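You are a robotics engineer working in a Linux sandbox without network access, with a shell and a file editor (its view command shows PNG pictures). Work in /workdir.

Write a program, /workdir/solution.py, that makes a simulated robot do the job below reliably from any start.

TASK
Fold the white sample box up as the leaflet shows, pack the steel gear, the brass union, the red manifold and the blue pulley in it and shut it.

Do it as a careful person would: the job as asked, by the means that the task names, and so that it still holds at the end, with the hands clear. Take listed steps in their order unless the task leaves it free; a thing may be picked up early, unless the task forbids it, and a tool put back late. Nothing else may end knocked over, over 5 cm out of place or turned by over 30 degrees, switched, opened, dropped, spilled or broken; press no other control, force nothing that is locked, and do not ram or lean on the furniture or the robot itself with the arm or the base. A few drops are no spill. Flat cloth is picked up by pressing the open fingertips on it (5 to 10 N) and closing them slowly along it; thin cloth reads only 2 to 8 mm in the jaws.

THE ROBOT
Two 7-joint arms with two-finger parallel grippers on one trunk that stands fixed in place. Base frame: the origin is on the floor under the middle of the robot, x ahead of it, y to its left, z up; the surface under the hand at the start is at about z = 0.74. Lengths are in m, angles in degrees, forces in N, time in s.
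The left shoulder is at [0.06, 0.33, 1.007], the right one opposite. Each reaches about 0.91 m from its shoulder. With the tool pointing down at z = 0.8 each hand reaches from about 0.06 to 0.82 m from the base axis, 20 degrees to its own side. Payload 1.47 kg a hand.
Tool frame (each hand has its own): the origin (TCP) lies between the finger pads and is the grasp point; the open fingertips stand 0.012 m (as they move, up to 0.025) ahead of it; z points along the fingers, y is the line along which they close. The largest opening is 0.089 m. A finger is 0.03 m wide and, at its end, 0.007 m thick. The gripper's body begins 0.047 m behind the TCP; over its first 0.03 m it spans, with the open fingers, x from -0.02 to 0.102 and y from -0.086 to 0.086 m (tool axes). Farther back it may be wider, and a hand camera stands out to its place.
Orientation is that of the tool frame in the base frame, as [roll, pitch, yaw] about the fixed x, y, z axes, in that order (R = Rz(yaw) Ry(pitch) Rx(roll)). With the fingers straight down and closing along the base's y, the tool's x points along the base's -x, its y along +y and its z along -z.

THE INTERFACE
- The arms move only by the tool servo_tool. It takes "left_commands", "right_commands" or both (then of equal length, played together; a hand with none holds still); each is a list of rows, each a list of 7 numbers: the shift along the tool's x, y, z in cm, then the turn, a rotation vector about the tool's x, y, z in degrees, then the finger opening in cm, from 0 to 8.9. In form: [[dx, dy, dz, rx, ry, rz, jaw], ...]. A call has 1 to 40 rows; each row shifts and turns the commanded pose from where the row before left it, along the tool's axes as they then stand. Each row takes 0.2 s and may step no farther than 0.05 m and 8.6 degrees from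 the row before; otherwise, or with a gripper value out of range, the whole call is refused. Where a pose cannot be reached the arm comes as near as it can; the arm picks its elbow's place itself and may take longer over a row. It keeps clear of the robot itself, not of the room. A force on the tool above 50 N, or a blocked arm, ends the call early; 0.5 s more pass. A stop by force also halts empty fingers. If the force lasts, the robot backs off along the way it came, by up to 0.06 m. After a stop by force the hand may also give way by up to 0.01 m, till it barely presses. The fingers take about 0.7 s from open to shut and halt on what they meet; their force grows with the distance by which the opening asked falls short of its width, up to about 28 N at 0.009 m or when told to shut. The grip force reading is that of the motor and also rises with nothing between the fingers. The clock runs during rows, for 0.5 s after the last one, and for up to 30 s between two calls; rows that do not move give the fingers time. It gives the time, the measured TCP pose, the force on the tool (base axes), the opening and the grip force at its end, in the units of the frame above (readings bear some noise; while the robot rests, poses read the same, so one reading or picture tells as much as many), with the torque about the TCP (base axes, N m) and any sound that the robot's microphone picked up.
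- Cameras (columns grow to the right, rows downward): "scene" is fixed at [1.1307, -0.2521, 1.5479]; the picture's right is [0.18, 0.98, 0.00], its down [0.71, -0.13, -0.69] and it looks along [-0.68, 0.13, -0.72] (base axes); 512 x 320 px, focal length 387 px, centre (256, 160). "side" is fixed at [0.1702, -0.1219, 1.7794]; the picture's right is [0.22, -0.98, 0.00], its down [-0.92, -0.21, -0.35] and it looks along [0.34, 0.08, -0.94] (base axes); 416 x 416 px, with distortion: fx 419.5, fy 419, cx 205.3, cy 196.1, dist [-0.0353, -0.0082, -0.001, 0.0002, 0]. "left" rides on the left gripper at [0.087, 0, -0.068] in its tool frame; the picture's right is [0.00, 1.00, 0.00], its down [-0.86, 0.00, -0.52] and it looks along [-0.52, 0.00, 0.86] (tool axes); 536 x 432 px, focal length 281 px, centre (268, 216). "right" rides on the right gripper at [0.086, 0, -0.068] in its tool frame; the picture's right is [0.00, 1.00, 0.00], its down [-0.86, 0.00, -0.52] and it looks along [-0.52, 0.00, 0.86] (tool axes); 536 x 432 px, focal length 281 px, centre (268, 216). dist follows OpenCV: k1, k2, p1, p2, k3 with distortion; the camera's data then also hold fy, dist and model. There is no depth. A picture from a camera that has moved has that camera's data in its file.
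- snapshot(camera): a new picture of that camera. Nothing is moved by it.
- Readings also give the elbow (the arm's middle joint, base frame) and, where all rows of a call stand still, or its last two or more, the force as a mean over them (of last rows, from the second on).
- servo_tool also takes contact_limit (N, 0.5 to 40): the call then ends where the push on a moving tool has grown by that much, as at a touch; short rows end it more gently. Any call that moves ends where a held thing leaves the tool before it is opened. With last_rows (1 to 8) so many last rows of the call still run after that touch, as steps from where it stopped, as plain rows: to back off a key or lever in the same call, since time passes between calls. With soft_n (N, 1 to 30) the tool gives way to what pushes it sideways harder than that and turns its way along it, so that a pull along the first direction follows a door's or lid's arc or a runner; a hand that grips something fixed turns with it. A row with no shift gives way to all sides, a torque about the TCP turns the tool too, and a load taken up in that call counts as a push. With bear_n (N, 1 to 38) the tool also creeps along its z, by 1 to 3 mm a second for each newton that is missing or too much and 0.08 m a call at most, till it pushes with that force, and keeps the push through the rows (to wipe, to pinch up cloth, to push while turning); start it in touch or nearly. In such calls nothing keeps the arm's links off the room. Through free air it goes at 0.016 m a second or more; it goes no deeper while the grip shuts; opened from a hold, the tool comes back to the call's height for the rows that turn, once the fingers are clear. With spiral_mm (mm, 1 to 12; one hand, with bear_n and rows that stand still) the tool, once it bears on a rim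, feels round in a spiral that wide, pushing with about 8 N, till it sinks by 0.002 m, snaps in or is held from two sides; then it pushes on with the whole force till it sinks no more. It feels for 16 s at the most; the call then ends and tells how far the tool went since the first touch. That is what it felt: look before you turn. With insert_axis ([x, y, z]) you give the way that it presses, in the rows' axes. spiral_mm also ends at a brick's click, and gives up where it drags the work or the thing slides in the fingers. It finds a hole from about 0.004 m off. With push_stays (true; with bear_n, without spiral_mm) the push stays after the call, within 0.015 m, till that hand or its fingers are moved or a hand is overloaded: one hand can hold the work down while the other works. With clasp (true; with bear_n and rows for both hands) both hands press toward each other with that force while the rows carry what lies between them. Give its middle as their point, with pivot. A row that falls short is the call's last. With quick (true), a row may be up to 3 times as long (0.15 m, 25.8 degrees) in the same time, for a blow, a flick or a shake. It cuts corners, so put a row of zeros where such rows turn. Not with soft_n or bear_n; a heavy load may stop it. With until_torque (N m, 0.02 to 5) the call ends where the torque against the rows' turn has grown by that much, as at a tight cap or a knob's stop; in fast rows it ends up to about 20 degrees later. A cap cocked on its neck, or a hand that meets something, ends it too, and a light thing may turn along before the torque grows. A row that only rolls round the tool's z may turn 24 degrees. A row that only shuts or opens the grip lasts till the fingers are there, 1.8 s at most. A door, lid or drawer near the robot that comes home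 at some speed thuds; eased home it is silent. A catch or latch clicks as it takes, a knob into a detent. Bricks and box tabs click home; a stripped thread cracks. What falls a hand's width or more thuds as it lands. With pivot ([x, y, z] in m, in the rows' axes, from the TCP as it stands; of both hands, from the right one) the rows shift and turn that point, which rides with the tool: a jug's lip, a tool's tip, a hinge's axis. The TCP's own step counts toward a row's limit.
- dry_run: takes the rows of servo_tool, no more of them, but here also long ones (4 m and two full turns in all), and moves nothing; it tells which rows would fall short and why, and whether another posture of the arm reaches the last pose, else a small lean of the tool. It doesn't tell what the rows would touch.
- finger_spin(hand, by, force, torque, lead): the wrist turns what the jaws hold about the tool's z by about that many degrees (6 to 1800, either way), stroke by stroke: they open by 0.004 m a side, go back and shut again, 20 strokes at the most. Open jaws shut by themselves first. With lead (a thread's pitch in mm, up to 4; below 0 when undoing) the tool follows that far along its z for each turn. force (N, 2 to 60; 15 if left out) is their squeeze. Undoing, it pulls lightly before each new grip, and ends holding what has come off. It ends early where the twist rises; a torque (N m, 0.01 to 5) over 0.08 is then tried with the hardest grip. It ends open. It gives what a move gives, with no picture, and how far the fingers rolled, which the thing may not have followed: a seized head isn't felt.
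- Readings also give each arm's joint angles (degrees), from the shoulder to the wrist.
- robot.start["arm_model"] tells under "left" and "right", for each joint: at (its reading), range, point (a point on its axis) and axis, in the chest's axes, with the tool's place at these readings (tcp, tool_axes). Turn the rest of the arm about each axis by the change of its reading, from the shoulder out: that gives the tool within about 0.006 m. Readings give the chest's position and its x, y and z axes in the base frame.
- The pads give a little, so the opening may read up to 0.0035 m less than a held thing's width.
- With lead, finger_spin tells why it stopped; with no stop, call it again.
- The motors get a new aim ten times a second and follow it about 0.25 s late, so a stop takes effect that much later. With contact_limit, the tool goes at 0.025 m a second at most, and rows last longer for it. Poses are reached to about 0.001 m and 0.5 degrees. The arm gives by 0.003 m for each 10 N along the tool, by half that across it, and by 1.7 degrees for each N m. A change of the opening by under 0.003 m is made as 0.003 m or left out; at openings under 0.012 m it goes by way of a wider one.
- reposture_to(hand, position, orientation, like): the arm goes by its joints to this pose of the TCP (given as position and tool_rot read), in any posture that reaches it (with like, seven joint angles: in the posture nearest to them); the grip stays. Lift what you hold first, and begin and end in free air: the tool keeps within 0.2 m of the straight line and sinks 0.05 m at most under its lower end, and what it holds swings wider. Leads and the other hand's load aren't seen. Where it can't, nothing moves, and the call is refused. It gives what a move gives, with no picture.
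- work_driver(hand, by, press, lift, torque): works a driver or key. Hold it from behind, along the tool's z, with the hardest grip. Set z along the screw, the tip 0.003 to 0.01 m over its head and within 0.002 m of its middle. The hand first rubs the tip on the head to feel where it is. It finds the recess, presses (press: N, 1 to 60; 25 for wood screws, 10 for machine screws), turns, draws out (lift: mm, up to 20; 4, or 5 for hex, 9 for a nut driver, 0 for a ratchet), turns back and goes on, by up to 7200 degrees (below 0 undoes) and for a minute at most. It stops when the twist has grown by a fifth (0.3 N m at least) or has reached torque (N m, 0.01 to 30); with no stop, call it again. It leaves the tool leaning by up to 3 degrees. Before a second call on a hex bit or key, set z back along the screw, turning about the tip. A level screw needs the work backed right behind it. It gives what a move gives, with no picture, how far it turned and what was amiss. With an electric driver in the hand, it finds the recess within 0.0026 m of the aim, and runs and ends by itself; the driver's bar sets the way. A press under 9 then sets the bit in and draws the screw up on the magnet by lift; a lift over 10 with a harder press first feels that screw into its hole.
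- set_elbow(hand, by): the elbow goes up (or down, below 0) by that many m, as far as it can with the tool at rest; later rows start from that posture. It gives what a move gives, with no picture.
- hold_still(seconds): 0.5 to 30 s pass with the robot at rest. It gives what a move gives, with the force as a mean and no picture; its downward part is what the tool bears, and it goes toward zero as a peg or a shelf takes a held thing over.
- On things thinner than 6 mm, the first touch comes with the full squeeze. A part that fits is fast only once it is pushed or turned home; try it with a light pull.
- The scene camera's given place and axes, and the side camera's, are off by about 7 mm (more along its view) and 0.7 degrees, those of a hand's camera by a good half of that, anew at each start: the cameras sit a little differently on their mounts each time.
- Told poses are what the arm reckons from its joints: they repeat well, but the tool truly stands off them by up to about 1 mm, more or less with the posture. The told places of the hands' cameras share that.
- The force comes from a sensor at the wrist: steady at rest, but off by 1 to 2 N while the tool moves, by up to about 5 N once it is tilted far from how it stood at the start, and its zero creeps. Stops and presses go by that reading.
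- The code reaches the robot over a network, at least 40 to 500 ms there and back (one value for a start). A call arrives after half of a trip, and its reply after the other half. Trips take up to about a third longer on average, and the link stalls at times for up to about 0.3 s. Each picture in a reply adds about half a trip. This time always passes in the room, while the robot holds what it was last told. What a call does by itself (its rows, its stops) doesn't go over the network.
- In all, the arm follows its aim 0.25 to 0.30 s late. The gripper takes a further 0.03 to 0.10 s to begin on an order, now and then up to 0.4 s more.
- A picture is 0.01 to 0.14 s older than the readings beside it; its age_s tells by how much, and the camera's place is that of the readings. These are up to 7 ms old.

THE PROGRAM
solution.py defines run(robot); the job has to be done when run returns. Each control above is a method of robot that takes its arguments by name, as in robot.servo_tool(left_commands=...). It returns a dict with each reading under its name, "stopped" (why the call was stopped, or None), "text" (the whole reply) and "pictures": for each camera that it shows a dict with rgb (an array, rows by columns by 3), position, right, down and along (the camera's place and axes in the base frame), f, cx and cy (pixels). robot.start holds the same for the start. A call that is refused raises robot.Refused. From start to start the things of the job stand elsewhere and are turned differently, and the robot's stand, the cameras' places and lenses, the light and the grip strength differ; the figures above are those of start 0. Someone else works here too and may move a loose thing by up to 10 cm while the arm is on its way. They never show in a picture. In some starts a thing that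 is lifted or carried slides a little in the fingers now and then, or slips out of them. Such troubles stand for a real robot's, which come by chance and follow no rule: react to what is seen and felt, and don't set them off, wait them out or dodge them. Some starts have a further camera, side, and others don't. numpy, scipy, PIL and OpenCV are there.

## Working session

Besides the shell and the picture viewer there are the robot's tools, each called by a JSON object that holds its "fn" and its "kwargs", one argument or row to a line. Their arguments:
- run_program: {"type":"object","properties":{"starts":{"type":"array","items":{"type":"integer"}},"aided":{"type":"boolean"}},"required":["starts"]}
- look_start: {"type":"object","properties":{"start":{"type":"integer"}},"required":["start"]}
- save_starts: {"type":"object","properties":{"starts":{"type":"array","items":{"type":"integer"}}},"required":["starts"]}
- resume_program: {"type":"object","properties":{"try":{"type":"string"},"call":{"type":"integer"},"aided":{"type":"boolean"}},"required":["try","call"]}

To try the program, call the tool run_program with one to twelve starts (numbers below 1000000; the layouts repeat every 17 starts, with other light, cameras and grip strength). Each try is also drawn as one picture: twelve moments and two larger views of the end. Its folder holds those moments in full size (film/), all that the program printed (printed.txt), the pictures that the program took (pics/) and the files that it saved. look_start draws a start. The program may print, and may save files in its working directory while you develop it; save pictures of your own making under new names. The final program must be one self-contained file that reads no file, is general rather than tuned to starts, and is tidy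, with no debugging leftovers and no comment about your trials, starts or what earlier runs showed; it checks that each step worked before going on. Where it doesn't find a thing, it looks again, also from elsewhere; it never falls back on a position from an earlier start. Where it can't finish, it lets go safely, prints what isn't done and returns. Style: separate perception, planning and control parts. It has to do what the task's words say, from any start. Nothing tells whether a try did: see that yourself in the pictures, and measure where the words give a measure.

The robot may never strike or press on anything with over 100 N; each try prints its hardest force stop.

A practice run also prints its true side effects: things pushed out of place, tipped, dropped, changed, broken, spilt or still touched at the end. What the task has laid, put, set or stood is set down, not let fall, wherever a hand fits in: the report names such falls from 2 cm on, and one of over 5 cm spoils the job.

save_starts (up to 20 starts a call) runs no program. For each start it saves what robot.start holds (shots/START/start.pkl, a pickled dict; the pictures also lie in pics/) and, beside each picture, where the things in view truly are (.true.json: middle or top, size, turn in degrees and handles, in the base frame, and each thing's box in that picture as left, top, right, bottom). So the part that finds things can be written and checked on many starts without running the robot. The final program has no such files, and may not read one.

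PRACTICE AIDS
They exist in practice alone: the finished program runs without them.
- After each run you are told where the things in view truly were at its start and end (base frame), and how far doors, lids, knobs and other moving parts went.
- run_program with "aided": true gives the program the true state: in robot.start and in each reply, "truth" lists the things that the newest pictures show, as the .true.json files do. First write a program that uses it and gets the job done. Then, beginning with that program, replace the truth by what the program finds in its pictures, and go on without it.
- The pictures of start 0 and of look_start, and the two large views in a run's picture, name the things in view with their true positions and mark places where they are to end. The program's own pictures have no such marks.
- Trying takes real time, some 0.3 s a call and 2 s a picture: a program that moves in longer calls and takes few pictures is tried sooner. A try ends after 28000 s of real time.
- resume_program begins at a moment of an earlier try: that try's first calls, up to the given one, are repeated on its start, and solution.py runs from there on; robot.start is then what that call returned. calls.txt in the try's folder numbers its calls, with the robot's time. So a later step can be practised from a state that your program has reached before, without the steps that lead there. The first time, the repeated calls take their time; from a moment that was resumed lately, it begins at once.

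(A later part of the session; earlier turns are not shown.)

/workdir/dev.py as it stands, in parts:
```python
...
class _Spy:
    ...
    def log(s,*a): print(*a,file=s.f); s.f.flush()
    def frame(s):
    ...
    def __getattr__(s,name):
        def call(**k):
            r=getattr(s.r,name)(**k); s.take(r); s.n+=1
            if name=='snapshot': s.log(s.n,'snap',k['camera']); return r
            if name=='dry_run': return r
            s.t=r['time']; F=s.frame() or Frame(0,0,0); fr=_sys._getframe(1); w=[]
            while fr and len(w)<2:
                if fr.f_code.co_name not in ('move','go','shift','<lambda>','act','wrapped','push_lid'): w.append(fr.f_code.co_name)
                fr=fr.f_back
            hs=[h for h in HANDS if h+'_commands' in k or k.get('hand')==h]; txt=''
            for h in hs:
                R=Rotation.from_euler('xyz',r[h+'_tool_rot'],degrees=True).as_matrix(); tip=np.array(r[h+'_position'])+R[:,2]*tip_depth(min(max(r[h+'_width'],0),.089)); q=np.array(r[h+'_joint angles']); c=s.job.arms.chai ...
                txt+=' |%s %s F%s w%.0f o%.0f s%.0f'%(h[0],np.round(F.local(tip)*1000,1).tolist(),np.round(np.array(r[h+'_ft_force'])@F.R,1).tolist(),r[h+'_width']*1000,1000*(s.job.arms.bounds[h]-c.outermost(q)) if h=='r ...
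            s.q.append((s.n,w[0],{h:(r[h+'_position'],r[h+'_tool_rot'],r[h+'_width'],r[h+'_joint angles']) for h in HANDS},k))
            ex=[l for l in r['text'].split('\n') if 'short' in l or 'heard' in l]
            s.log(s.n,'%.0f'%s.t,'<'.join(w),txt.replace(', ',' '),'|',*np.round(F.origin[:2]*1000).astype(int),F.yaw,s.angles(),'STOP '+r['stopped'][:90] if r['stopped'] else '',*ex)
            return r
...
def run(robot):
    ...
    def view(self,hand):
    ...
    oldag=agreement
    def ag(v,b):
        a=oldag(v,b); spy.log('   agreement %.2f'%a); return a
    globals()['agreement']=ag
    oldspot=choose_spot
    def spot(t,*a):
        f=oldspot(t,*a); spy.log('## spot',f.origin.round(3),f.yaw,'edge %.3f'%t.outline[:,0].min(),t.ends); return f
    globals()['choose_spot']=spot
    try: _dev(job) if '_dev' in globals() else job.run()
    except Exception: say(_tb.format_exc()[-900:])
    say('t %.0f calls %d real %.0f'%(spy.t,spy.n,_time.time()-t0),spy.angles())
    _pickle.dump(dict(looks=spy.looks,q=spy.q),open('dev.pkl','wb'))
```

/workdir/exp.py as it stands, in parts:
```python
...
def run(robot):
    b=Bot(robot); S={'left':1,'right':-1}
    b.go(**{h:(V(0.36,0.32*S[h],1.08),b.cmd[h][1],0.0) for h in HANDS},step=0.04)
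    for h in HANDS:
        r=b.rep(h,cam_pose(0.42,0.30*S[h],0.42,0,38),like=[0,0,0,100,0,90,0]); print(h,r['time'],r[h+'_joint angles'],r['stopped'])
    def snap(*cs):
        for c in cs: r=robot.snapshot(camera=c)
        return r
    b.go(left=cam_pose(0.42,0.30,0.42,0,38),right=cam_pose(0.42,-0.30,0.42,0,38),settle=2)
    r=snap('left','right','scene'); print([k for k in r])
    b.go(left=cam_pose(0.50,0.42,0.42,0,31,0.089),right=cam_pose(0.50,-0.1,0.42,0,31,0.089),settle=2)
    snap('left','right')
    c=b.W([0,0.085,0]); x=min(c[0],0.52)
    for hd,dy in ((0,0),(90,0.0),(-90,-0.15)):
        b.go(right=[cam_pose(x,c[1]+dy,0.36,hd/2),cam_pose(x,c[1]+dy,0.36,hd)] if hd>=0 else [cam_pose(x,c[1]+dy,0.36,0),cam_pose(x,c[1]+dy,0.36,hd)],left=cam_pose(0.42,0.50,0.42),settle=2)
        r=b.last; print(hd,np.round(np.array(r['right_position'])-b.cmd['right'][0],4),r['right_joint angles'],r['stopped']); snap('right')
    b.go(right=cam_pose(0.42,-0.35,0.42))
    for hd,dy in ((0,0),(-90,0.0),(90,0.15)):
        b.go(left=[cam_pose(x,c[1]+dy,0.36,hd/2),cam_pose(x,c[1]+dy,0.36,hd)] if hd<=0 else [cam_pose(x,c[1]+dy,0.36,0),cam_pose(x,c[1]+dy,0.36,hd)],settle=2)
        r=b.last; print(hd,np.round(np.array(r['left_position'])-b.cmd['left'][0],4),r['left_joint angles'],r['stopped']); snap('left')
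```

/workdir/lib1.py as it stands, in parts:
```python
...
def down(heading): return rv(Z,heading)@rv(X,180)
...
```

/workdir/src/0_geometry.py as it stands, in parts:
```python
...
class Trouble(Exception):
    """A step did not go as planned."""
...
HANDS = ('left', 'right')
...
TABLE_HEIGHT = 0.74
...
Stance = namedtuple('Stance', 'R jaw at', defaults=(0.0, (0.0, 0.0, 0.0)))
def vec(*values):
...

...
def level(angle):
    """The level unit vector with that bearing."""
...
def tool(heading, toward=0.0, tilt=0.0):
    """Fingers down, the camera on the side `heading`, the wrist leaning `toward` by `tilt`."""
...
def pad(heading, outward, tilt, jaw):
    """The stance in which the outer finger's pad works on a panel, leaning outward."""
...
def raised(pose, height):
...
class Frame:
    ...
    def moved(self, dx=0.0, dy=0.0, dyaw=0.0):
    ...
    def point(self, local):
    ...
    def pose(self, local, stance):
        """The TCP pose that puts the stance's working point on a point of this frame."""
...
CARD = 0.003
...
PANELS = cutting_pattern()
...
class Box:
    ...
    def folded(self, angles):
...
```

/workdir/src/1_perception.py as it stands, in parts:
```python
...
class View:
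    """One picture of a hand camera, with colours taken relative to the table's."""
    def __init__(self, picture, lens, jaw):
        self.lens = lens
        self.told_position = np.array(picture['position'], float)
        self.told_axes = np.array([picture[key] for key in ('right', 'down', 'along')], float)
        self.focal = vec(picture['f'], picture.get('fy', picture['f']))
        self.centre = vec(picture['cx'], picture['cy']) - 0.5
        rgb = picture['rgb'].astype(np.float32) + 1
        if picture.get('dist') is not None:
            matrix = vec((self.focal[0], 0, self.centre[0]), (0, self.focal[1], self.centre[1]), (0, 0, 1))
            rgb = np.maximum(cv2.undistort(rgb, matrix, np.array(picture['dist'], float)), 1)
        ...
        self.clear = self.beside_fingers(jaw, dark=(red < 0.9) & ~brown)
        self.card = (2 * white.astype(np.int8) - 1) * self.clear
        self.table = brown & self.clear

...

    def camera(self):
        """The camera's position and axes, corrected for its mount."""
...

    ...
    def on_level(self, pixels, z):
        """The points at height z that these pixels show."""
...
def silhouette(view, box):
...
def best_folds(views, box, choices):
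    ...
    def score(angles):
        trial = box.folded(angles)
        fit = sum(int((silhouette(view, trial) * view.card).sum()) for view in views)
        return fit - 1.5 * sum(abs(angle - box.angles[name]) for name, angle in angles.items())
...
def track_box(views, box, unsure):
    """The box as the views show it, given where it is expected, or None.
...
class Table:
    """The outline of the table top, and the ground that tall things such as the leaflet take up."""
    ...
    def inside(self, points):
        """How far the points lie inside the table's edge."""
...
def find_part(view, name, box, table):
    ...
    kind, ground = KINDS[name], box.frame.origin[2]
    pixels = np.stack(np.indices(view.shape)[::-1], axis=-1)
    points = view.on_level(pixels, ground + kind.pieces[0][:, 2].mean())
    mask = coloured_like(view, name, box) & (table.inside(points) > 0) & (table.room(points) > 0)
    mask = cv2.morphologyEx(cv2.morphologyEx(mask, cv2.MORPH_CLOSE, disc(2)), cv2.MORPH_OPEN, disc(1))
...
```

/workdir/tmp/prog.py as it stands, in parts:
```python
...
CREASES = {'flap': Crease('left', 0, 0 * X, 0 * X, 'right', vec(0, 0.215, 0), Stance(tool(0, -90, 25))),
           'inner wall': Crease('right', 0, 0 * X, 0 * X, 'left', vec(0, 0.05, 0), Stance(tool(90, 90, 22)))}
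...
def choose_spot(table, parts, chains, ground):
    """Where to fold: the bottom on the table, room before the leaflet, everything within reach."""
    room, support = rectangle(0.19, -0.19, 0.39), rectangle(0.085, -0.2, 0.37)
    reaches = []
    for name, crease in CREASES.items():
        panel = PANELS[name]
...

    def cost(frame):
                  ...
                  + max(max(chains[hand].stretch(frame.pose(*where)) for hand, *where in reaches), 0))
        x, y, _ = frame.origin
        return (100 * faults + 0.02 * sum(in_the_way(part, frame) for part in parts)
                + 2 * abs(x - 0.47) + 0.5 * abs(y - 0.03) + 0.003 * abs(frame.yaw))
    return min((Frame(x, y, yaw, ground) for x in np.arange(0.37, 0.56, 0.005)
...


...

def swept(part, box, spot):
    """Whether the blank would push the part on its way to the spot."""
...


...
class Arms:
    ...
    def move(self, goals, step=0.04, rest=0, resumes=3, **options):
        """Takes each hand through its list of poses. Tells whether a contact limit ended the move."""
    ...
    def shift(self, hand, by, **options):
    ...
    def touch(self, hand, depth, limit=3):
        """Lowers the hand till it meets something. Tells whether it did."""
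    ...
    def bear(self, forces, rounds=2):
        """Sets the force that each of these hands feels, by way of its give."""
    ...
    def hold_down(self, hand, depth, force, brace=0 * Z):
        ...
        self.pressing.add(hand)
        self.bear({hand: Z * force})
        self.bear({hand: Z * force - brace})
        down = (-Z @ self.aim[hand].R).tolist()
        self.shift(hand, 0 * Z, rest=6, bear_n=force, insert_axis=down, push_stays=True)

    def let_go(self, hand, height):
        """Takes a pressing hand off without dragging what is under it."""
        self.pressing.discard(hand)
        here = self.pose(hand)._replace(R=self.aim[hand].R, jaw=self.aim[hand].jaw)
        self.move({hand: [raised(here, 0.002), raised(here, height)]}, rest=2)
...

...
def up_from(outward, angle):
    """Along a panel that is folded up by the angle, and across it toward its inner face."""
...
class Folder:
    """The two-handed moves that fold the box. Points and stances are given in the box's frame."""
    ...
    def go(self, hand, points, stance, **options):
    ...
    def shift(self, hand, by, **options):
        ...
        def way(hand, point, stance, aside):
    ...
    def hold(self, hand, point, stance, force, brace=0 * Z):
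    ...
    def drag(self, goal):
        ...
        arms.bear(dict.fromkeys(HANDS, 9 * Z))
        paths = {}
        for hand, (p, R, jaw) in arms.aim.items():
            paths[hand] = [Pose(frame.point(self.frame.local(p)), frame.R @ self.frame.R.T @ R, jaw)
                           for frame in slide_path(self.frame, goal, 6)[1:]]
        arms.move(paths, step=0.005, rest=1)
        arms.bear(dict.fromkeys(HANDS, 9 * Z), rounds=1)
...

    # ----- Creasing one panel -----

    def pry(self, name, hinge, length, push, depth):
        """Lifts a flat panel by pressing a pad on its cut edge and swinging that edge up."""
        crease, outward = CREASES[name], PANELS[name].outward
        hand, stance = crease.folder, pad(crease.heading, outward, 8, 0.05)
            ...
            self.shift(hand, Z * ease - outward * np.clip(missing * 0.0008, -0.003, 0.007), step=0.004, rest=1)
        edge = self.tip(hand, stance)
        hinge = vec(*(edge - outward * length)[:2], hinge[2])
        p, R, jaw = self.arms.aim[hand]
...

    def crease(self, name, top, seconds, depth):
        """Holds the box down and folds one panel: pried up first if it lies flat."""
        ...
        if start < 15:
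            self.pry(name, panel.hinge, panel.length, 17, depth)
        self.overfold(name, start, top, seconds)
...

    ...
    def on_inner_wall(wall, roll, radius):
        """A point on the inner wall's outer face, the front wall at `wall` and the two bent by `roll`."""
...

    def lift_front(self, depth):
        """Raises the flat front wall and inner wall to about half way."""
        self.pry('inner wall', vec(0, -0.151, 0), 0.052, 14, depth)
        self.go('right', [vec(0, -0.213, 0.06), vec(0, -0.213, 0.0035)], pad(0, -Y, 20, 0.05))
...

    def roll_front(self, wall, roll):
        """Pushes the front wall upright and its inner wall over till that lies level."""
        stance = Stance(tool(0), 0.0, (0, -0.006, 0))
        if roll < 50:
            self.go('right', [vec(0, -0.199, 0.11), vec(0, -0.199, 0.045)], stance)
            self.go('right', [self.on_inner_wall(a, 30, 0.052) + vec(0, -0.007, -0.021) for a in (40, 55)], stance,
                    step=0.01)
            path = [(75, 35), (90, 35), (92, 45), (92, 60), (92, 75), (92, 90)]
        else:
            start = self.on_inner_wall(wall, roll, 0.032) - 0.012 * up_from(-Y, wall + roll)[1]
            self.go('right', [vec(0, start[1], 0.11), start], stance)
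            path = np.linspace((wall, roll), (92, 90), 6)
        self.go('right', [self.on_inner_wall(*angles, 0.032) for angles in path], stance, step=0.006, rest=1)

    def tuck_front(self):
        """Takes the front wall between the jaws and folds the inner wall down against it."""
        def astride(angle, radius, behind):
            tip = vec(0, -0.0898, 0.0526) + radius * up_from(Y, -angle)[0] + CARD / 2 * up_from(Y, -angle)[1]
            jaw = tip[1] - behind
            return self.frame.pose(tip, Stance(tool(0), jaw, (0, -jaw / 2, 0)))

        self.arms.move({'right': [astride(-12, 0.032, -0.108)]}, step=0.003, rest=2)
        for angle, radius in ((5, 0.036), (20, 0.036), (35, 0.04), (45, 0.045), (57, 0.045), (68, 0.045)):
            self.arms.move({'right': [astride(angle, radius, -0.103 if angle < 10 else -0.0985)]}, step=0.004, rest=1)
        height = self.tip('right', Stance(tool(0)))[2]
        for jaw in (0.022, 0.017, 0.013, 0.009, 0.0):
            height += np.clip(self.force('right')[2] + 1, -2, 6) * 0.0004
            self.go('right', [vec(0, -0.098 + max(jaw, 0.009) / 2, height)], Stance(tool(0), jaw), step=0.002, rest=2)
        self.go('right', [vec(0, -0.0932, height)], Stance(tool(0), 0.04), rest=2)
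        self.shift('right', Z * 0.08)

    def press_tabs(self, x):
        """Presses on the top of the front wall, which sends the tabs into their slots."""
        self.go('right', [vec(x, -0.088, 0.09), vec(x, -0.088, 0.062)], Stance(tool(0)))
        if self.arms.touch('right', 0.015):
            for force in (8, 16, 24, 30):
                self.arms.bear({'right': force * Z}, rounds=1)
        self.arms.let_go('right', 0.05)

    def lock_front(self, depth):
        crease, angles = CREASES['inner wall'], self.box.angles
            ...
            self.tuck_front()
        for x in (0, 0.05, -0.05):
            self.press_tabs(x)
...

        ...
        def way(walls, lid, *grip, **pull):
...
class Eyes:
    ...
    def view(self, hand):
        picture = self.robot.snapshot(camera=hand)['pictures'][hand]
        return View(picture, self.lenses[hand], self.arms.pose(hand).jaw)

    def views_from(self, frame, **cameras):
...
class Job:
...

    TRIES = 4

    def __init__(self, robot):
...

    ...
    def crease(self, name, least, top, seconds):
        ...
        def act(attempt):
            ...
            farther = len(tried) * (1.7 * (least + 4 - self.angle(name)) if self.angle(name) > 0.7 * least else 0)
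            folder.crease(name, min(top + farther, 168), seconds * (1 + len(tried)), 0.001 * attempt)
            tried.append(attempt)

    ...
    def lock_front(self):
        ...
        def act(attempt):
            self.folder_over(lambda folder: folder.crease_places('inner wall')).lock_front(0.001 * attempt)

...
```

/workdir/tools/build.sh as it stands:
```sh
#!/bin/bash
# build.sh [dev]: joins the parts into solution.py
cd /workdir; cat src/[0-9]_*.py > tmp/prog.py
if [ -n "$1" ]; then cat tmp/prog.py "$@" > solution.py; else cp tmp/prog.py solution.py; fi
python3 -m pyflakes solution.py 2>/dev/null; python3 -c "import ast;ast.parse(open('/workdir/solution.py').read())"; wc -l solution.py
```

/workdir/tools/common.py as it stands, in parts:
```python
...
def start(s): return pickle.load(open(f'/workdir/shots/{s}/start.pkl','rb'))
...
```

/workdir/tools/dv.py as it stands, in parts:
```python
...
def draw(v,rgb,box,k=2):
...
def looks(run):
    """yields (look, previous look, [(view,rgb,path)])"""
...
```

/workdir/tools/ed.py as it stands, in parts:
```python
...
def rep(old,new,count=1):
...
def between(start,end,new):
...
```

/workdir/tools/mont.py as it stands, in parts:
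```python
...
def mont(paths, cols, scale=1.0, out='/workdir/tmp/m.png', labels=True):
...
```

```bash
cd /workdir && f() { sed -E 's/STOP stopped in row [0-9]+ \((left|right) hand\): the force on the tool changed.*/TOUCH/; s/STOP stopped in row [0-9]+ \(right hand\)://; s/ (NS|fS|NBE|fBE|NFE|fFE)[=~][0-9]+//g; s/ o[0-9]+ s[0-9]+//; s/<lock_front//' | cut -c1-150; }; for s in 17 9 13; do grep -E "tuck_front|touch<press_tabs" runs/042_start$s/log.txt | tail -n +6 | f; echo; done; grep -E "front|^## l" runs/042_start8/log.txt | sed -n '45,200p' | grep -v "bear<press" | f | sed -n 5,36p
```

```text
210 381 tuck_front  |r [1.1 -79.5 17.0] F[2.0 -0.0 0.4] w35 | 467 34 -5.0 IW=45 FW=90 WT=98  the held thing left the tool; the commanded pose is now t
211 382 tuck_front  |r [0.6 -80.1 17.1] F[2.8 1.0 2.3] w35 | 467 34 -5.0 IW=46 FW=90 WT=98 
212 383 tuck_front  |r [0.3 -84.2 13.5] F[0.8 -1.4 5.0] w26 | 467 34 -5.0 IW=58 FW=90 WT=98 
213 385 tuck_front  |r [-0.7 -86.4 14.9] F[1.0 1.2 -2.4] w24 | 467 34 -5.0 IW=63 FW=89 WT=96 
214 386 tuck_front  |r [-0.4 -87.3 14.8] F[0.1 2.3 -2.0] w22 | 467 34 -5.0 IW=71 FW=89 WT=91 
215 388 tuck_front  |r [-0.4 -89.4 15.5] F[-0.0 2.7 0.4] w18 | 467 34 -5.0 IW=88 FW=89 WT=80 
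216 389 tuck_front  |r [-0.5 -90.7 16.4] F[0.0 3.2 0.3] w13 | 467 33 -5.0 IW=104 FW=89 WT=71 
217 390 tuck_front  |r [-0.6 -92.4 16.3] F[1.0 -1.0 1.6] w9 | 467 33 -5.0 IW=109 FW=90 WT=71 
218 392 tuck_front  |r [-0.1 -92.0 15.7] F[-0.0 -0.7 0.5] w40 | 467 33 -5.0 IW=101 FW=90 WT=78 
219 393 tuck_front  |r [-0.6 -92.4 95.8] F[0.3 -0.7 0.0] w40 | 467 33 -5.0 IW=101 FW=90 WT=78 
221 395 touch<press_tabs  |r [-0.3 -87.5 55.1] F[0.4 -1.0 1.4] w0 | 467 33 -5.0 IW=97 FW=90 WT=82 TOUCH

215 370 tuck_front  |r [0.4 -81.5 16.1] F[0.1 -1.0 5.1] w32 | 462 40 -9.0 FW=90 WT=98 IW=50 
216 372 tuck_front  |r [-0.6 -84.6 10.5] F[0.9 2.0 -0.2] w26 | 462 40 -9.0 FW=90 WT=97 IW=60  the held thing left the tool; the commanded pose is now 
217 372 tuck_front  |r [-0.4 -84.4 11.2] F[1.9 -0.2 -1.2] w26 | 462 40 -9.0 FW=90 WT=97 IW=60 
218 374 tuck_front  |r [-0.7 -85.8 11.5] F[1.7 -0.2 -0.2] w24 | 462 40 -9.0 FW=89 WT=96 IW=64 
219 376 tuck_front  |r [-0.7 -88.0 11.7] F[2.3 2.1 -1.2] w20 | 462 40 -9.0 FW=89 WT=85 IW=80 
220 377 tuck_front  |r [-1.0 -90.1 12.2] F[-0.7 0.3 2.5] w16 | 462 40 -9.0 FW=89 WT=75 IW=95 
221 379 tuck_front  |r [-0.9 -92.7 12.6] F[1.4 0.4 -0.5] w11 | 462 40 -9.0 FW=90 WT=70 IW=108 
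222 380 tuck_front  |r [-1.1 -93.5 12.6] F[1.5 -2.5 0.7] w9 | 462 40 -9.0 FW=90 WT=71 IW=109 
223 382 tuck_front  |r [-1.1 -92.3 13.0] F[-0.1 0.2 -0.1] w40 | 462 40 -9.0 FW=90 WT=76 IW=102 
224 383 tuck_front  |r [-0.9 -92.6 92.5] F[0.1 -0.3 -0.4] w40 | 462 40 -9.0 FW=90 WT=77 IW=102 
226 385 touch<press_tabs  |r [-1.9 -87.0 55.1] F[-0.1 -0.1 0.5] w0 | 462 40 -9.0 FW=90 WT=81 IW=98 TOUCH

254 479 tuck_front  |r [3.6 -80.8 17.4] F[0.8 -3.6 6.9] w35 | 474 63 0.0 FW=90 WT=98 IW=45 
255 480 tuck_front  |r [3.9 -84.3 13.0] F[0.2 -3.4 6.8] w28 | 474 63 0.0 FW=90 WT=98 IW=56 
256 482 tuck_front  |r [3.5 -86.2 12.9] F[4.0 -0.6 -1.2] w25 | 474 63 0.0 FW=90 WT=97 IW=61 
257 484 tuck_front  |r [3.2 -87.4 13.1] F[3.3 1.1 -2.0] w23 | 474 63 0.0 FW=89 WT=94 IW=66 
258 486 tuck_front  |r [2.8 -89.2 13.2] F[3.3 1.8 -0.8] w20 | 474 63 0.0 FW=89 WT=85 IW=80 
259 488 tuck_front  |r [2.6 -91.5 13.9] F[3.6 1.3 -1.0] w16 | 474 63 0.0 FW=89 WT=74 IW=96 
260 490 tuck_front  |r [2.6 -94.4 14.0] F[-0.1 -4.0 3.5] w10 | 474 63 0.0 FW=90 WT=72 IW=109 
261 492 tuck_front  |r [2.2 -90.2 13.8] F[0.2 -0.1 0.6] w40 | 474 62 0.0 FW=90 WT=77 IW=102 
262 493 tuck_front  |r [1.4 -90.8 93.8] F[0.2 0.1 0.8] w40 | 474 62 0.0 FW=90 WT=78 IW=102 
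264 497 touch<press_tabs  |r [2.4 -85.6 54.6] F[0.2 -0.3 1.1] w0 | 474 62 0.0 FW=90 WT=81 IW=98 TOUCH

261 462 tuck_front  |r [-2.3 -81.6 61.2] F[0.2 -0.6 1.0] w49 | 419 80 -1.0 FW=44 WT=56 IW=48 
262 463 tuck_front  |r [-2.3 -76.9 51.7] F[-0.5 -1.0 3.1] w49 | 419 80 -1.0 FW=44 WT=67 IW=56 
263 465 tuck_front  |r [-2.3 -77.8 50.7] F[-6.3 -10.3 21.2] w46 | 419 80 -1.0 FW=44 WT=67 IW=55 
264 466 tuck_front  |r [-2.3 -77.0 50.3] F[-12.3 -12.8 40.2] w46 | 419 80 -1.0 FW=44 WT=74 IW=48 
265 467 tuck_front  |r [-2.4 -77.5 49.2] F[-3.3 -2.8 8.1] w54 | 420 80 -1.0 FW=43 WT=68 IW=55  the force on the tool passed its limit at 55 N (the rea
## locking the front wall: stopped in row 3 (right hand): the force on the tool passed its limit at 55 N (the readings are from after the stop); the c
## look 421 81 -1.3 err 0.6 0.2 -0.3 FW 47/48 WT 70/56 IW 32/48 fS 91/90 fBE 81/~82 fFE 90/88 NS 91/90 NBE 81/~86 NFE 90/88
275 485 hold  |l [1.2 51.5 15.4] F[-0.2 0.2 0.5] w0 | 420 81 -1.0 FW=48 WT=56 IW=48 
282 494 roll_front  |r [-3.3 -116.7 69.9] F[0.2 -0.2 0.7] w0 | 422 80 -1.0 FW=48 WT=56 IW=48 
283 497 roll_front  |r [-3.0 -68.2 57.1] F[0.0 -0.5 0.5] w0 | 422 80 -1.0 FW=59 WT=63 IW=53 
284 499 tuck_front  |r [-3.1 -82.2 61.8] F[0.0 -0.4 0.6] w49 | 422 80 -1.0 FW=41 WT=56 IW=48 
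285 501 tuck_front  |r [-2.8 -77.5 52.0] F[0.7 -0.4 2.0] w49 | 422 80 -1.0 FW=41 WT=66 IW=57 
286 502 tuck_front  |r [-2.7 -78.1 50.7] F[-5.8 -8.7 18.2] w46 | 422 80 -1.0 FW=42 WT=67 IW=57 
287 504 tuck_front  |r [-2.6 -76.9 50.3] F[-10.0 -11.1 36.4] w47 | 422 80 -1.0 FW=42 WT=73 IW=50 
288 505 tuck_front  |r [-2.5 -80.9 48.4] F[-2.4 -2.6 4.2] w51 | 422 80 -1.0 FW=41 WT=69 IW=54  the force on the tool passed its limit at 61 N (the rea
## locking the front wall: stopped in row 3 (right hand): the force on the tool passed its limit at 61 N (the readings are from after the stop); the c
## look 423 81 -1.2 err 0.2 0.5 -0.2 FW 43/43 WT 70/56 IW 32/48 fS 91/91 fBE 80/~82 fFE 90/87 NS 91/90 NBE 81/~86 NFE 90/88
299 524 hold  |l [1.2 50.7 16.0] F[-0.1 0.4 0.5] w0 | 423 80 -1.0 FW=43 WT=56 IW=48 
306 533 roll_front  |r [-1.7 -123.6 67.6] F[-0.1 -0.0 0.8] w0 | 424 80 -1.0 FW=43 WT=56 IW=48 
307 536 roll_front  |r [-1.7 -67.2 56.2] F[-0.3 -0.4 1.3] w0 | 424 79 -1.0 FW=60 WT=63 IW=53 
308 538 tuck_front  |r [-1.6 -82.6 61.2] F[-0.2 -0.4 0.6] w49 | 424 79 -1.0 FW=41 WT=56 IW=48 
309 540 tuck_front  |r [-1.6 -77.0 51.4] F[0.4 0.0 2.1] w49 | 424 79 -1.0 FW=41 WT=66 IW=57 
310 541 tuck_front  |r [-1.3 -78.4 50.2] F[-6.1 -8.3 20.5] w45 | 424 79 -1.0 FW=42 WT=68 IW=56 
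311 543 tuck_front  |r [-1.2 -77.3 49.6] F[-10.7 -11.9 39.5] w46 | 424 79 -1.0 FW=41 WT=75 IW=48 
312 544 tuck_front  |r [-2.3 -77.5 48.2] F[-0.4 0.5 1.4] w57 | 425 79 -1.0 FW=38 WT=69 IW=53  the force on the tool passed its limit at 55 N (the read
## locking the front wall: stopped in row 3 (right hand): the force on the tool passed its limit at 55 N (the readings are from after the stop); the c
## look 425 80 -1.2 err 0.1 0.1 -0.2 FW 47/47 WT 70/56 IW 32/48 fS 91/91 fBE 80/~82 fFE 90/88 NS 91/90 NBE 80/~86 NFE 90/88
## Stopped: locking the front wall did not work. Not done: locking the front wall, creasing the wings and the flap, lifting the lid, packing the parts
```

```bash
cd /workdir && cat > tmp/t2.py <<'EOF'
from dv import *
ims=[]
for L,P,vs in looks('042_start2'):
    if L['angles']['near front ear']<0 and L['angles']['far front ear']>50:
        for v,rgb,p in vs[-2:]: ims.append(draw(v,rgb,L['box'],1))
        break
for L,P,vs in looks('042_start8'):
    if L['angles']['front wall']>20:
        v,rgb,p=vs[-1]; ims.append(draw(v,rgb,L['box'],1)); break
mont(ims,3,0.9)
EOF
tools/py tmp/t2.py
```

```text
(no output)
```

View /workdir/tmp/m.png

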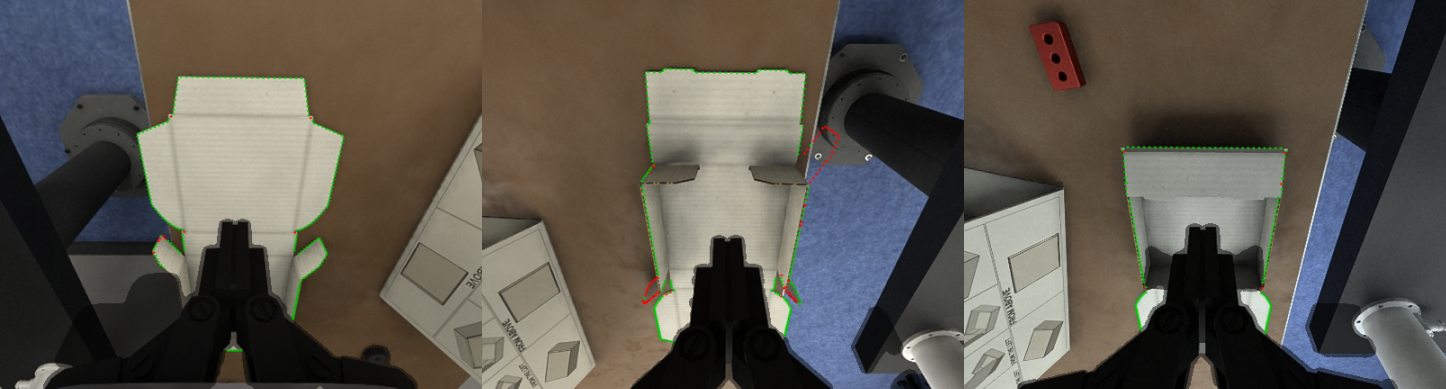

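```bash
cd /workdir && for s in 15 2; do grep -E "drag" runs/042_start$s/log.txt | grep -v touch | head -12 | sed -E 's/ o[0-9-]+ s[0-9]+//g' | cut -c1-150; echo; done; grep -h "## spot" runs/042*/log.txt | cut -c1-60; grep -h -E "MOVED" runs/042*/log.txt | grep -v "sample box" | cut -c1-120; grep -c "^## look" runs/042*/log.txt
```

```text
34 82 drag<repeat  |l [0.4 239.1 13.0] F[0.2 -0.2 0.3] w89 |r [-1.0 -30.0 14.3] F[0.1 -0.1 0.0] w89 | 417 53 -24.0  
37 86 bear<drag  |l [-0.1 237.6 2.9] F[-2.1 -0.7 6.6] w89 |r [-1.2 -31.3 3.1] F[0.2 -1.2 4.9] w89 | 418 54 -24.0  
38 87 bear<drag  |l [-0.0 237.6 2.8] F[-1.4 -0.3 8.0] w89 |r [-1.0 -31.3 3.1] F[-1.0 -2.4 9.0] w89 | 418 54 -24.0  
39 93 drag<repeat  |l [-43.9 231.3 2.4] F[3.1 -0.1 5.6] w90 |r [0.3 -31.8 2.4] F[-1.3 0.5 8.3] w90 | 406 43 -10.0  
40 94 bear<drag  |l [-43.4 231.3 2.1] F[0.1 1.0 10.2] w90 |r [-0.0 -31.9 2.4] F[-0.3 0.6 8.0] w90 | 406 43 -10.0  
41 95 drag<repeat  |l [-46.1 231.0 77.5] F[0.0 -0.2 0.1] w89 |r [-1.3 -34.7 77.8] F[0.3 0.2 0.2] w89 | 406 43 -10.0  
49 105 drag<repeat  |l [-2.7 240.9 13.0] F[0.2 -0.4 0.2] w89 |r [-1.3 -30.1 13.5] F[0.4 0.1 -0.1] w89 | 406 43 -10.0  
52 108 bear<drag  |l [-1.7 239.5 2.6] F[-2.0 -0.2 6.9] w89 |r [-1.4 -30.7 3.0] F[-1.0 -0.6 5.9] w89 | 406 44 -10.0  
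53 110 bear<drag  |l [-1.9 239.5 2.6] F[-0.5 0.6 8.1] w89 |r [-1.3 -30.7 3.0] F[-1.8 -1.5 8.1] w89 | 406 44 -10.0  
54 113 drag<repeat  |l [-22.9 238.3 2.2] F[2.4 0.9 4.5] w90 |r [-0.5 -29.6 3.0] F[-0.9 0.8 6.8] w89 | 403 41 -5.0  
55 114 bear<drag  |l [-22.6 238.3 2.1] F[-0.2 -0.9 10.1] w90 |r [-0.6 -29.6 3.0] F[-0.9 0.2 8.5] w89 | 403 41 -5.0  
56 115 drag<repeat  |l [-24.7 239.2 77.1] F[0.1 -0.4 0.1] w89 |r [-1.0 -31.1 77.5] F[0.3 0.2 -0.3] w89 | 403 41 -5.0  

32 83 drag<repeat  |l [1.6 239.2 13.7] F[0.4 0.3 0.6] w89 |r [-0.1 -31.1 13.8] F[0.1 -0.1 -0.2] w89 | 628 -23 11.0  
35 87 bear<drag  |l [1.2 239.4 2.9] F[-1.8 1.4 5.9] w89 |r [-0.8 -30.7 2.9] F[-1.9 -0.5 4.8] w89 | 629 -23 11.0  
36 88 bear<drag  |l [1.2 239.3 2.9] F[-0.2 0.4 6.7] w89 |r [-0.8 -30.7 2.8] F[-1.5 -0.5 7.2] w89 | 629 -23 11.0  
37 95 drag<repeat  |l [-13.5 244.5 2.5] F[1.9 -0.1 6.4] w90 |r [-28.5 -26.4 2.3] F[2.1 -0.7 6.8] w90 | 529 -3 3.0  
38 96 bear<drag  |l [-13.3 244.5 2.4] F[0.8 -0.4 8.4] w90 |r [-28.2 -26.4 2.2] F[0.8 -1.1 8.0] w90 | 529 -3 3.0  
39 98 drag<repeat  |l [-16.3 244.8 77.1] F[0.5 0.2 0.0] w89 |r [-30.6 -26.6 77.2] F[0.2 -0.0 -0.2] w89 | 529 -3 3.0  
47 108 drag<repeat  |l [1.6 239.5 13.9] F[0.4 0.3 0.6] w89 |r [-0.3 -31.2 14.1] F[0.3 0.1 0.1] w89 | 529 -3 3.0  
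50 112 bear<drag  |l [0.6 239.9 2.9] F[-2.0 1.1 7.1] w89 |r [-1.2 -30.9 3.0] F[-1.9 -1.1 5.3] w89 | 530 -3 3.0  
51 113 bear<drag  |l [0.7 239.9 2.8] F[-0.4 0.2 8.4] w89 |r [-1.1 -31.0 2.9] F[-2.2 -0.1 8.4] w89 | 530 -3 3.0  
52 116 drag<repeat  |l [-3.9 240.7 2.5] F[2.3 0.1 6.1] w90 |r [-8.8 -31.2 2.4] F[2.9 -1.8 7.0] w90 | 510 0 1.0  
53 117 bear<drag  |l [-3.1 240.8 2.2] F[-0.2 0.2 10.2] w90 |r [-8.6 -31.2 2.4] F[0.8 -0.2 8.0] w90 | 510 0 1.0  
54 118 drag<repeat  |l [-5.8 241.5 77.3] F[0.4 0.3 0.5] w89 |r [-11.1 -32.4 76.3] F[-0.2 0.1 -0.5] w89 | 510 0 1.0  

## spot [0.465 0.06  0.74 ] 0 edge 0.356 {'right': np.float3
## spot [0.4  0.04 0.74] 0 edge 0.256 {'right': np.float32(-
## spot [0.47 0.04 0.74] 0 edge 0.304 {'right': np.float32(-
## spot [0.5  0.   0.74] 0 edge 0.404 {'right': np.float32(-
## spot [0.41 0.08 0.74] 0 edge 0.256 {'right': np.float32(-
## spot [0.46 0.04 0.74] -5 edge 0.256 {'right': np.float32(
runs/042_start13/log.txt:24
runs/042_start15/log.txt:11
runs/042_start17/log.txt:18
runs/042_start2/log.txt:12
runs/042_start8/log.txt:12
runs/042_start9/log.txt:22
```

```bash
cd /workdir && cat > tmp/e.py <<'EOF'
from ed import *
# card evidence
rep('''        self.card = (2 * white.astype(np.int8) - 1) * self.clear
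''','''        self.card = (2 * white.astype(np.float32) - 1) * self.clear
''')
rep('''    def camera(self):''','''    def pixels_on_level(self, z):
        return self.on_level(np.stack(np.indices(self.shape)[::-1], axis=-1), z)

    def discount_beyond(self, table):
        """White that is seen beyond the table's edge may well be the robot, so it counts for less."""
        self.card[(self.card > 0) & (table.inside(self.pixels_on_level(TABLE_HEIGHT)) < 0)] = 0.25

    def camera(self):''')
rep('''    pixels = np.stack(np.indices(view.shape)[::-1], axis=-1)
    points = view.on_level(pixels, ground + kind.pieces[0][:, 2].mean())
''','''    points = view.pixels_on_level(ground + kind.pieces[0][:, 2].mean())
''')
rep("sum(int((silhouette(view, trial) * view.card).sum()) for view in views)","sum((silhouette(view, trial) * view.card).sum() for view in views)")
rep('''        return View(picture, self.lenses[hand], self.arms.pose(hand).jaw)
''','''        view = View(picture, self.lenses[hand], self.arms.pose(hand).jaw)
        if self.table:
            view.discount_beyond(self.table)
        return view
''')
# pry
between('''    def pry(self''','''        edge = self.tip(hand, stance)
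        hinge = vec(*(edge''','''    def pry(self, name, hinge, length, attempt):
        """Lifts a flat panel by pressing a pad on its cut edge and swinging that edge up."""
        crease, outward = CREASES[name], PANELS[name].outward
        hand, stance = crease.folder, pad(crease.heading, outward, 8, 0.05)
        push, leeway = self.PRIES[attempt % len(self.PRIES)]
        hinge = hinge + crease.pry_at
        outside = (hinge + outward * (length + 0.009)) * (1, 1, 0)
        self.go(hand, [outside + Z * 0.008], stance)
        table_beyond = self.table.inside(self.frame.point(hinge + outward * length))
        if table_beyond > 0.022 and self.arms.touch(hand, 0.011, limit=2):
            hinge[2], preload = self.tip(hand, stance)[2], Z * (0.002 - leeway)
        else:
            hinge[2], preload = (0.0008 if table_beyond > -0.008 else -0.002) + leeway, 0 * Z
        self.go(hand, [outside + Z * hinge[2] - preload, hinge + outward * (length - 0.004) - preload], stance,
                step=0.004, rest=1)
        for _ in range(4):
            force = self.force(hand)
            missing = push - force @ outward
            if abs(missing) < 2:
                break
            ease = np.clip(force[2] + 0.5, -2, 5) * 0.0004 * (missing < 4)
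            self.shift(hand, Z * ease - outward * np.clip(missing * 0.0007, -0.003, 0.005), step=0.004, rest=1)
''')
rep('''    # ----- Creasing one panel -----

''','''    # ----- Creasing one panel -----

    PRIES = ((11, 0), (9, 0.0007), (14, -0.0007), (11, -0.0012))  # push and change of height, try after try

''')
rep("def crease(self, name, top, seconds, depth):","def crease(self, name, top, seconds, attempt):")
rep("self.pry(name, panel.hinge, panel.length, 17, depth)","self.pry(name, panel.hinge, panel.length, attempt)")
rep("def lift_front(self, depth):","def lift_front(self, attempt):")
rep("0.052, 14, depth)","0.052, attempt)")
rep("seconds * (1 + len(tried)), 0.001 * attempt)","seconds * (1 + len(tried)), attempt)")
rep(".lock_front(0.001 * attempt)",".lock_front(attempt)")
# hold
between('''        self.bear({hand: Z * force})
        self.bear({hand: Z * force - brace})''','''    def let_go''','''        down = (-Z @ self.aim[hand].R).tolist()
        by = 0 * Z
        for _ in range(3 if brace.any() else 2):
            self.shift(hand, by, step=0.004, rest=6, bear_n=force, insert_axis=down, push_stays=True)
            by = np.clip((self.force(hand) + brace) * self.GIVE, -0.006, 0.006) * (1, 1, 0)

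''')
# front
between('''    def roll_front(self''','''    def press_tabs''','''    def roll_front(self, wall, roll):
        """Pushes the front wall upright and its inner wall over till that lies level."""
        stance = Stance(tool(0), 0.0, (0, -0.006, 0))
        self.go('right', [vec(0, -0.199, 0.11), vec(0, -0.199, 0.045)], stance)
        self.go('right', [self.on_inner_wall(a, 30, 0.052) + vec(0, -0.007, -0.021) for a in (40, 55)], stance,
                step=0.01)
        path = [(75, 35), (90, 35), (92, 45), (92, 60), (92, 75), (92, 90)]
        self.go('right', [self.on_inner_wall(*angles, 0.032) for angles in path], stance, step=0.006, rest=1)
        self.arms.move({'right': [self.astride(-12, 0.032, -0.108)]}, step=0.003, rest=2)
        self.arms.move({'right': [self.astride(5, 0.036, -0.103)]}, step=0.004, rest=1)

    def raise_front(self, wall):
        """Pushes a front wall whose inner wall is rolled over already upright again."""
        stance, poses = pad(0, -Y, 30, 0.05), []
        for angle in np.linspace(wall - 12, 90, 8):
            along, inward = up_from(-Y, angle)
            tip = 0.054 * along + 0.012 * stance.R[:, 2] if angle < 60 else 0.042 * along
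            poses.append(self.frame.pose(PANELS['front wall'].hinge + tip - CARD / 2 * inward, stance))
        self.arms.move({'right': [raised(poses[0], 0.07)] + poses}, step=0.008, rest=1)

    def astride(self, angle, radius, behind):
        """Jaws across the upright front wall: one pad at `behind`, one on the inner wall as it points down."""
        tip = vec(0, -0.0898, 0.0526) + radius * up_from(Y, -angle)[0] + CARD / 2 * up_from(Y, -angle)[1]
        jaw = tip[1] - behind
        return self.frame.pose(tip, Stance(tool(0), jaw, (0, -jaw / 2, 0)))

    def tuck_front(self):
        """Folds the inner wall down and squeezes it against the front wall."""
        arms = self.arms
        for angle, radius in ((20, 0.036), (35, 0.04), (45, 0.045), (57, 0.046), (62, 0.051)):
            arms.move({'right': [self.astride(angle, radius, -0.0985)]}, step=0.004, rest=1)
            if np.linalg.norm(arms.force('right')) > 18:
                raise Trouble('the inner wall does not go down')
        height = 0.007
        for jaw in (0.027, 0.022, 0.017, 0.013, 0.0) + (0.022, 0.0) * 4:
            self.go('right', [vec(0, -0.0985 + max(jaw, 0.009) / 2, height)], Stance(tool(0), jaw), step=0.002,
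                    rest=2 if jaw else 8)
            is_tucked = arms.pose('right').jaw < 0.012
            if is_tucked and not jaw:
                break
            height += np.clip(self.force('right')[2] + 2, -2, 6) * 0.0004
        self.go('right', [vec(0, -0.0932, height)], Stance(tool(0), 0.04), rest=2)
        self.shift('right', Z * 0.08)
        if not is_tucked:
            raise Trouble('the inner wall is not squeezed home')

''')
between('''    def lock_front(self, depth):''','''        for x in (0, 0.05''','''    def lock_front(self, attempt):
        crease, angles = CREASES['inner wall'], self.box.angles
        wall, roll = angles['front wall'], angles['wall top'] + angles['inner wall']
        self.hold(crease.holder, crease.hold_at, crease.hold_stance, 34, -5 * Y)
        if wall + roll < 30:
            self.lift_front(attempt, is_flat=wall + roll < 10)
        if roll < 80:
            self.roll_front()
        else:
            self.raise_front(wall)
        self.tuck_front()
''')
rep("def roll_front(self, wall, roll):","def roll_front(self):")
rep('''    def lift_front(self, attempt):
        """Raises the flat front wall and inner wall to about half way."""
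        self.pry('inner wall', vec(0, -0.151, 0), 0.052, attempt)
''','''    def lift_front(self):
        """Raises the front wall and the pried-up inner wall to about half way."""
''')
rep('''        if wall + roll < 30:
            self.lift_front(attempt, is_flat=wall + roll < 10)
''','''        if wall + roll < 12:
            self.pry('inner wall', vec(0, -0.151, 0), 0.052, attempt)
        if wall < 20:
            self.lift_front()
''')
# drag
rep('''        paths = {}
        for hand, (p, R, jaw) in arms.aim.items():''','''        goal, paths = beyond(self.frame, goal), {}
        for hand, (p, R, jaw) in arms.aim.items():''')
rep("arms.move(paths, step=0.005, rest=1)","arms.move(paths, step=0.009, rest=1)")
rep('''def swept(''','''def beyond(start, goal):
    """Where to drag to so as to reach the goal, since the blank lags behind the fingers."""
    lag = np.clip(0.25 * (goal.origin - start.origin), -0.008, 0.008)
    return goal.moved(*lag[:2], np.clip(0.4 * (goal.yaw - start.yaw), -3, 3))


def swept(''')
rep('''    TRIES = 4
''','''    TRIES = 5
''')
rep('''        x, y, _ = frame.origin
        return (100 * faults +''','''        x, y, _ = frame.origin
        is_flush = -0.012 < table.inside(frame.point((-0.1425, 0.02, 0))) < 0.026
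        return (100 * faults + 0.03 * is_flush +''')
rep('''    """Where to fold: the bottom on the table, room before the leaflet, everything within reach."""''','''    """Where to fold: the bottom on the table, room before the leaflet, everything within reach.

    The near side had better not end flush with the table's edge, which would catch the prying finger.
    """''')
EOF
tools/py tmp/e.py && python3 - <<'EOF'
s=open('/workdir/dev.py').read()
s=s.replace("            s.q.append(","            for h in HANDS:\n                if h not in hs and h in s.job.arms.pressing and w[0] in ('pry','tuck_front','lift_lid'): txt+=' H%s'%np.round(np.array(r[h+'_ft_force'])@F.R).astype(int).tolist()\n            s.q.append(")
s=s.replace("    try: _dev(job)","    import os; spy.log('## cwd',os.getcwd())\n    try: _dev(job)")
open('/workdir/dev.py','w').write(s)
EOF
cat > dev_fault.py <<'EOF'


def _dev(job):
    b=job.robot.seen.get('white sample box'); x,y=b['centre'][:2] if b else (0,0)
    if abs(x-.447)+abs(y)<0.004:   # layout 0: the first tuck is left unfinished
        old=Folder.tuck_front; n=[]
        def tuck(self):
            if n: return old(self)
            n.append(1)
            for angle, radius in ((20, 0.036), (35, 0.04), (45, 0.045), (57, 0.046), (62, 0.051)):
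                self.arms.move({'right': [self.astride(angle, radius, -0.0985)]}, step=0.004, rest=1)
            self.go('right', [vec(0, -0.0985 + 0.01, 0.008)], Stance(tool(0), 0.02), step=0.002,rest=2)
            self.go('right', [vec(0, -0.0932, 0.008)], Stance(tool(0), 0.04), rest=2); self.shift('right', Z * 0.08)
            raise Trouble('injected')
        Folder.tuck_front=tuck
    job.run()
EOF
tools/build.sh dev.py dev_fault.py && cat > tmp/t3.py <<'EOF'
from dv import *
T=None
for L,P,vs in looks('042_start2'):
    if T is None: T=Table([v[0] for v in vs],L['box'])
    if L['angles']['near front ear']<0 and L['angles']['far front ear']>50:
        V=[v[0] for v in vs[-2:]]; [v.discount_beyond(T) for v in V]
        b=track_box(V,P['box'].folded(L['args'][0]),L['args'][1]); print({k:round(a) for k,a in b.angles.items() if a}); break
    P=L
EOF
tools/py tmp/t3.py
```

```text
1860 solution.py
{'far side': 86, 'far back ear': -39, 'far front ear': 85, 'near side': 84, 'near back ear': -35, 'near front ear': 86}
```

```bash
cd /workdir; ls; wc -l src/* solution.py; cat tools/build.sh
```

```text
dev.py
dev_fault.py
exp.py
lib0.py
lib1.py
old
pics
runs
shots
solution.py
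src
start0
steps1.py
tmp
tools
   262 src/0_geometry.py
   346 src/1_perception.py
   283 src/2_planning.py
   523 src/3_control.py
   351 src/4_job.py
  1860 solution.py
  3625 total
#!/bin/bash
# build.sh [dev]: joins the parts into solution.py
cd /workdir; cat src/[0-9]_*.py > tmp/prog.py
if [ -n "$1" ]; then cat tmp/prog.py "$@" > solution.py; else cp tmp/prog.py solution.py; fi
python3 -m pyflakes solution.py 2>/dev/null; python3 -c "import ast;ast.parse(open('/workdir/solution.py').read())"; wc -l solution.py
```

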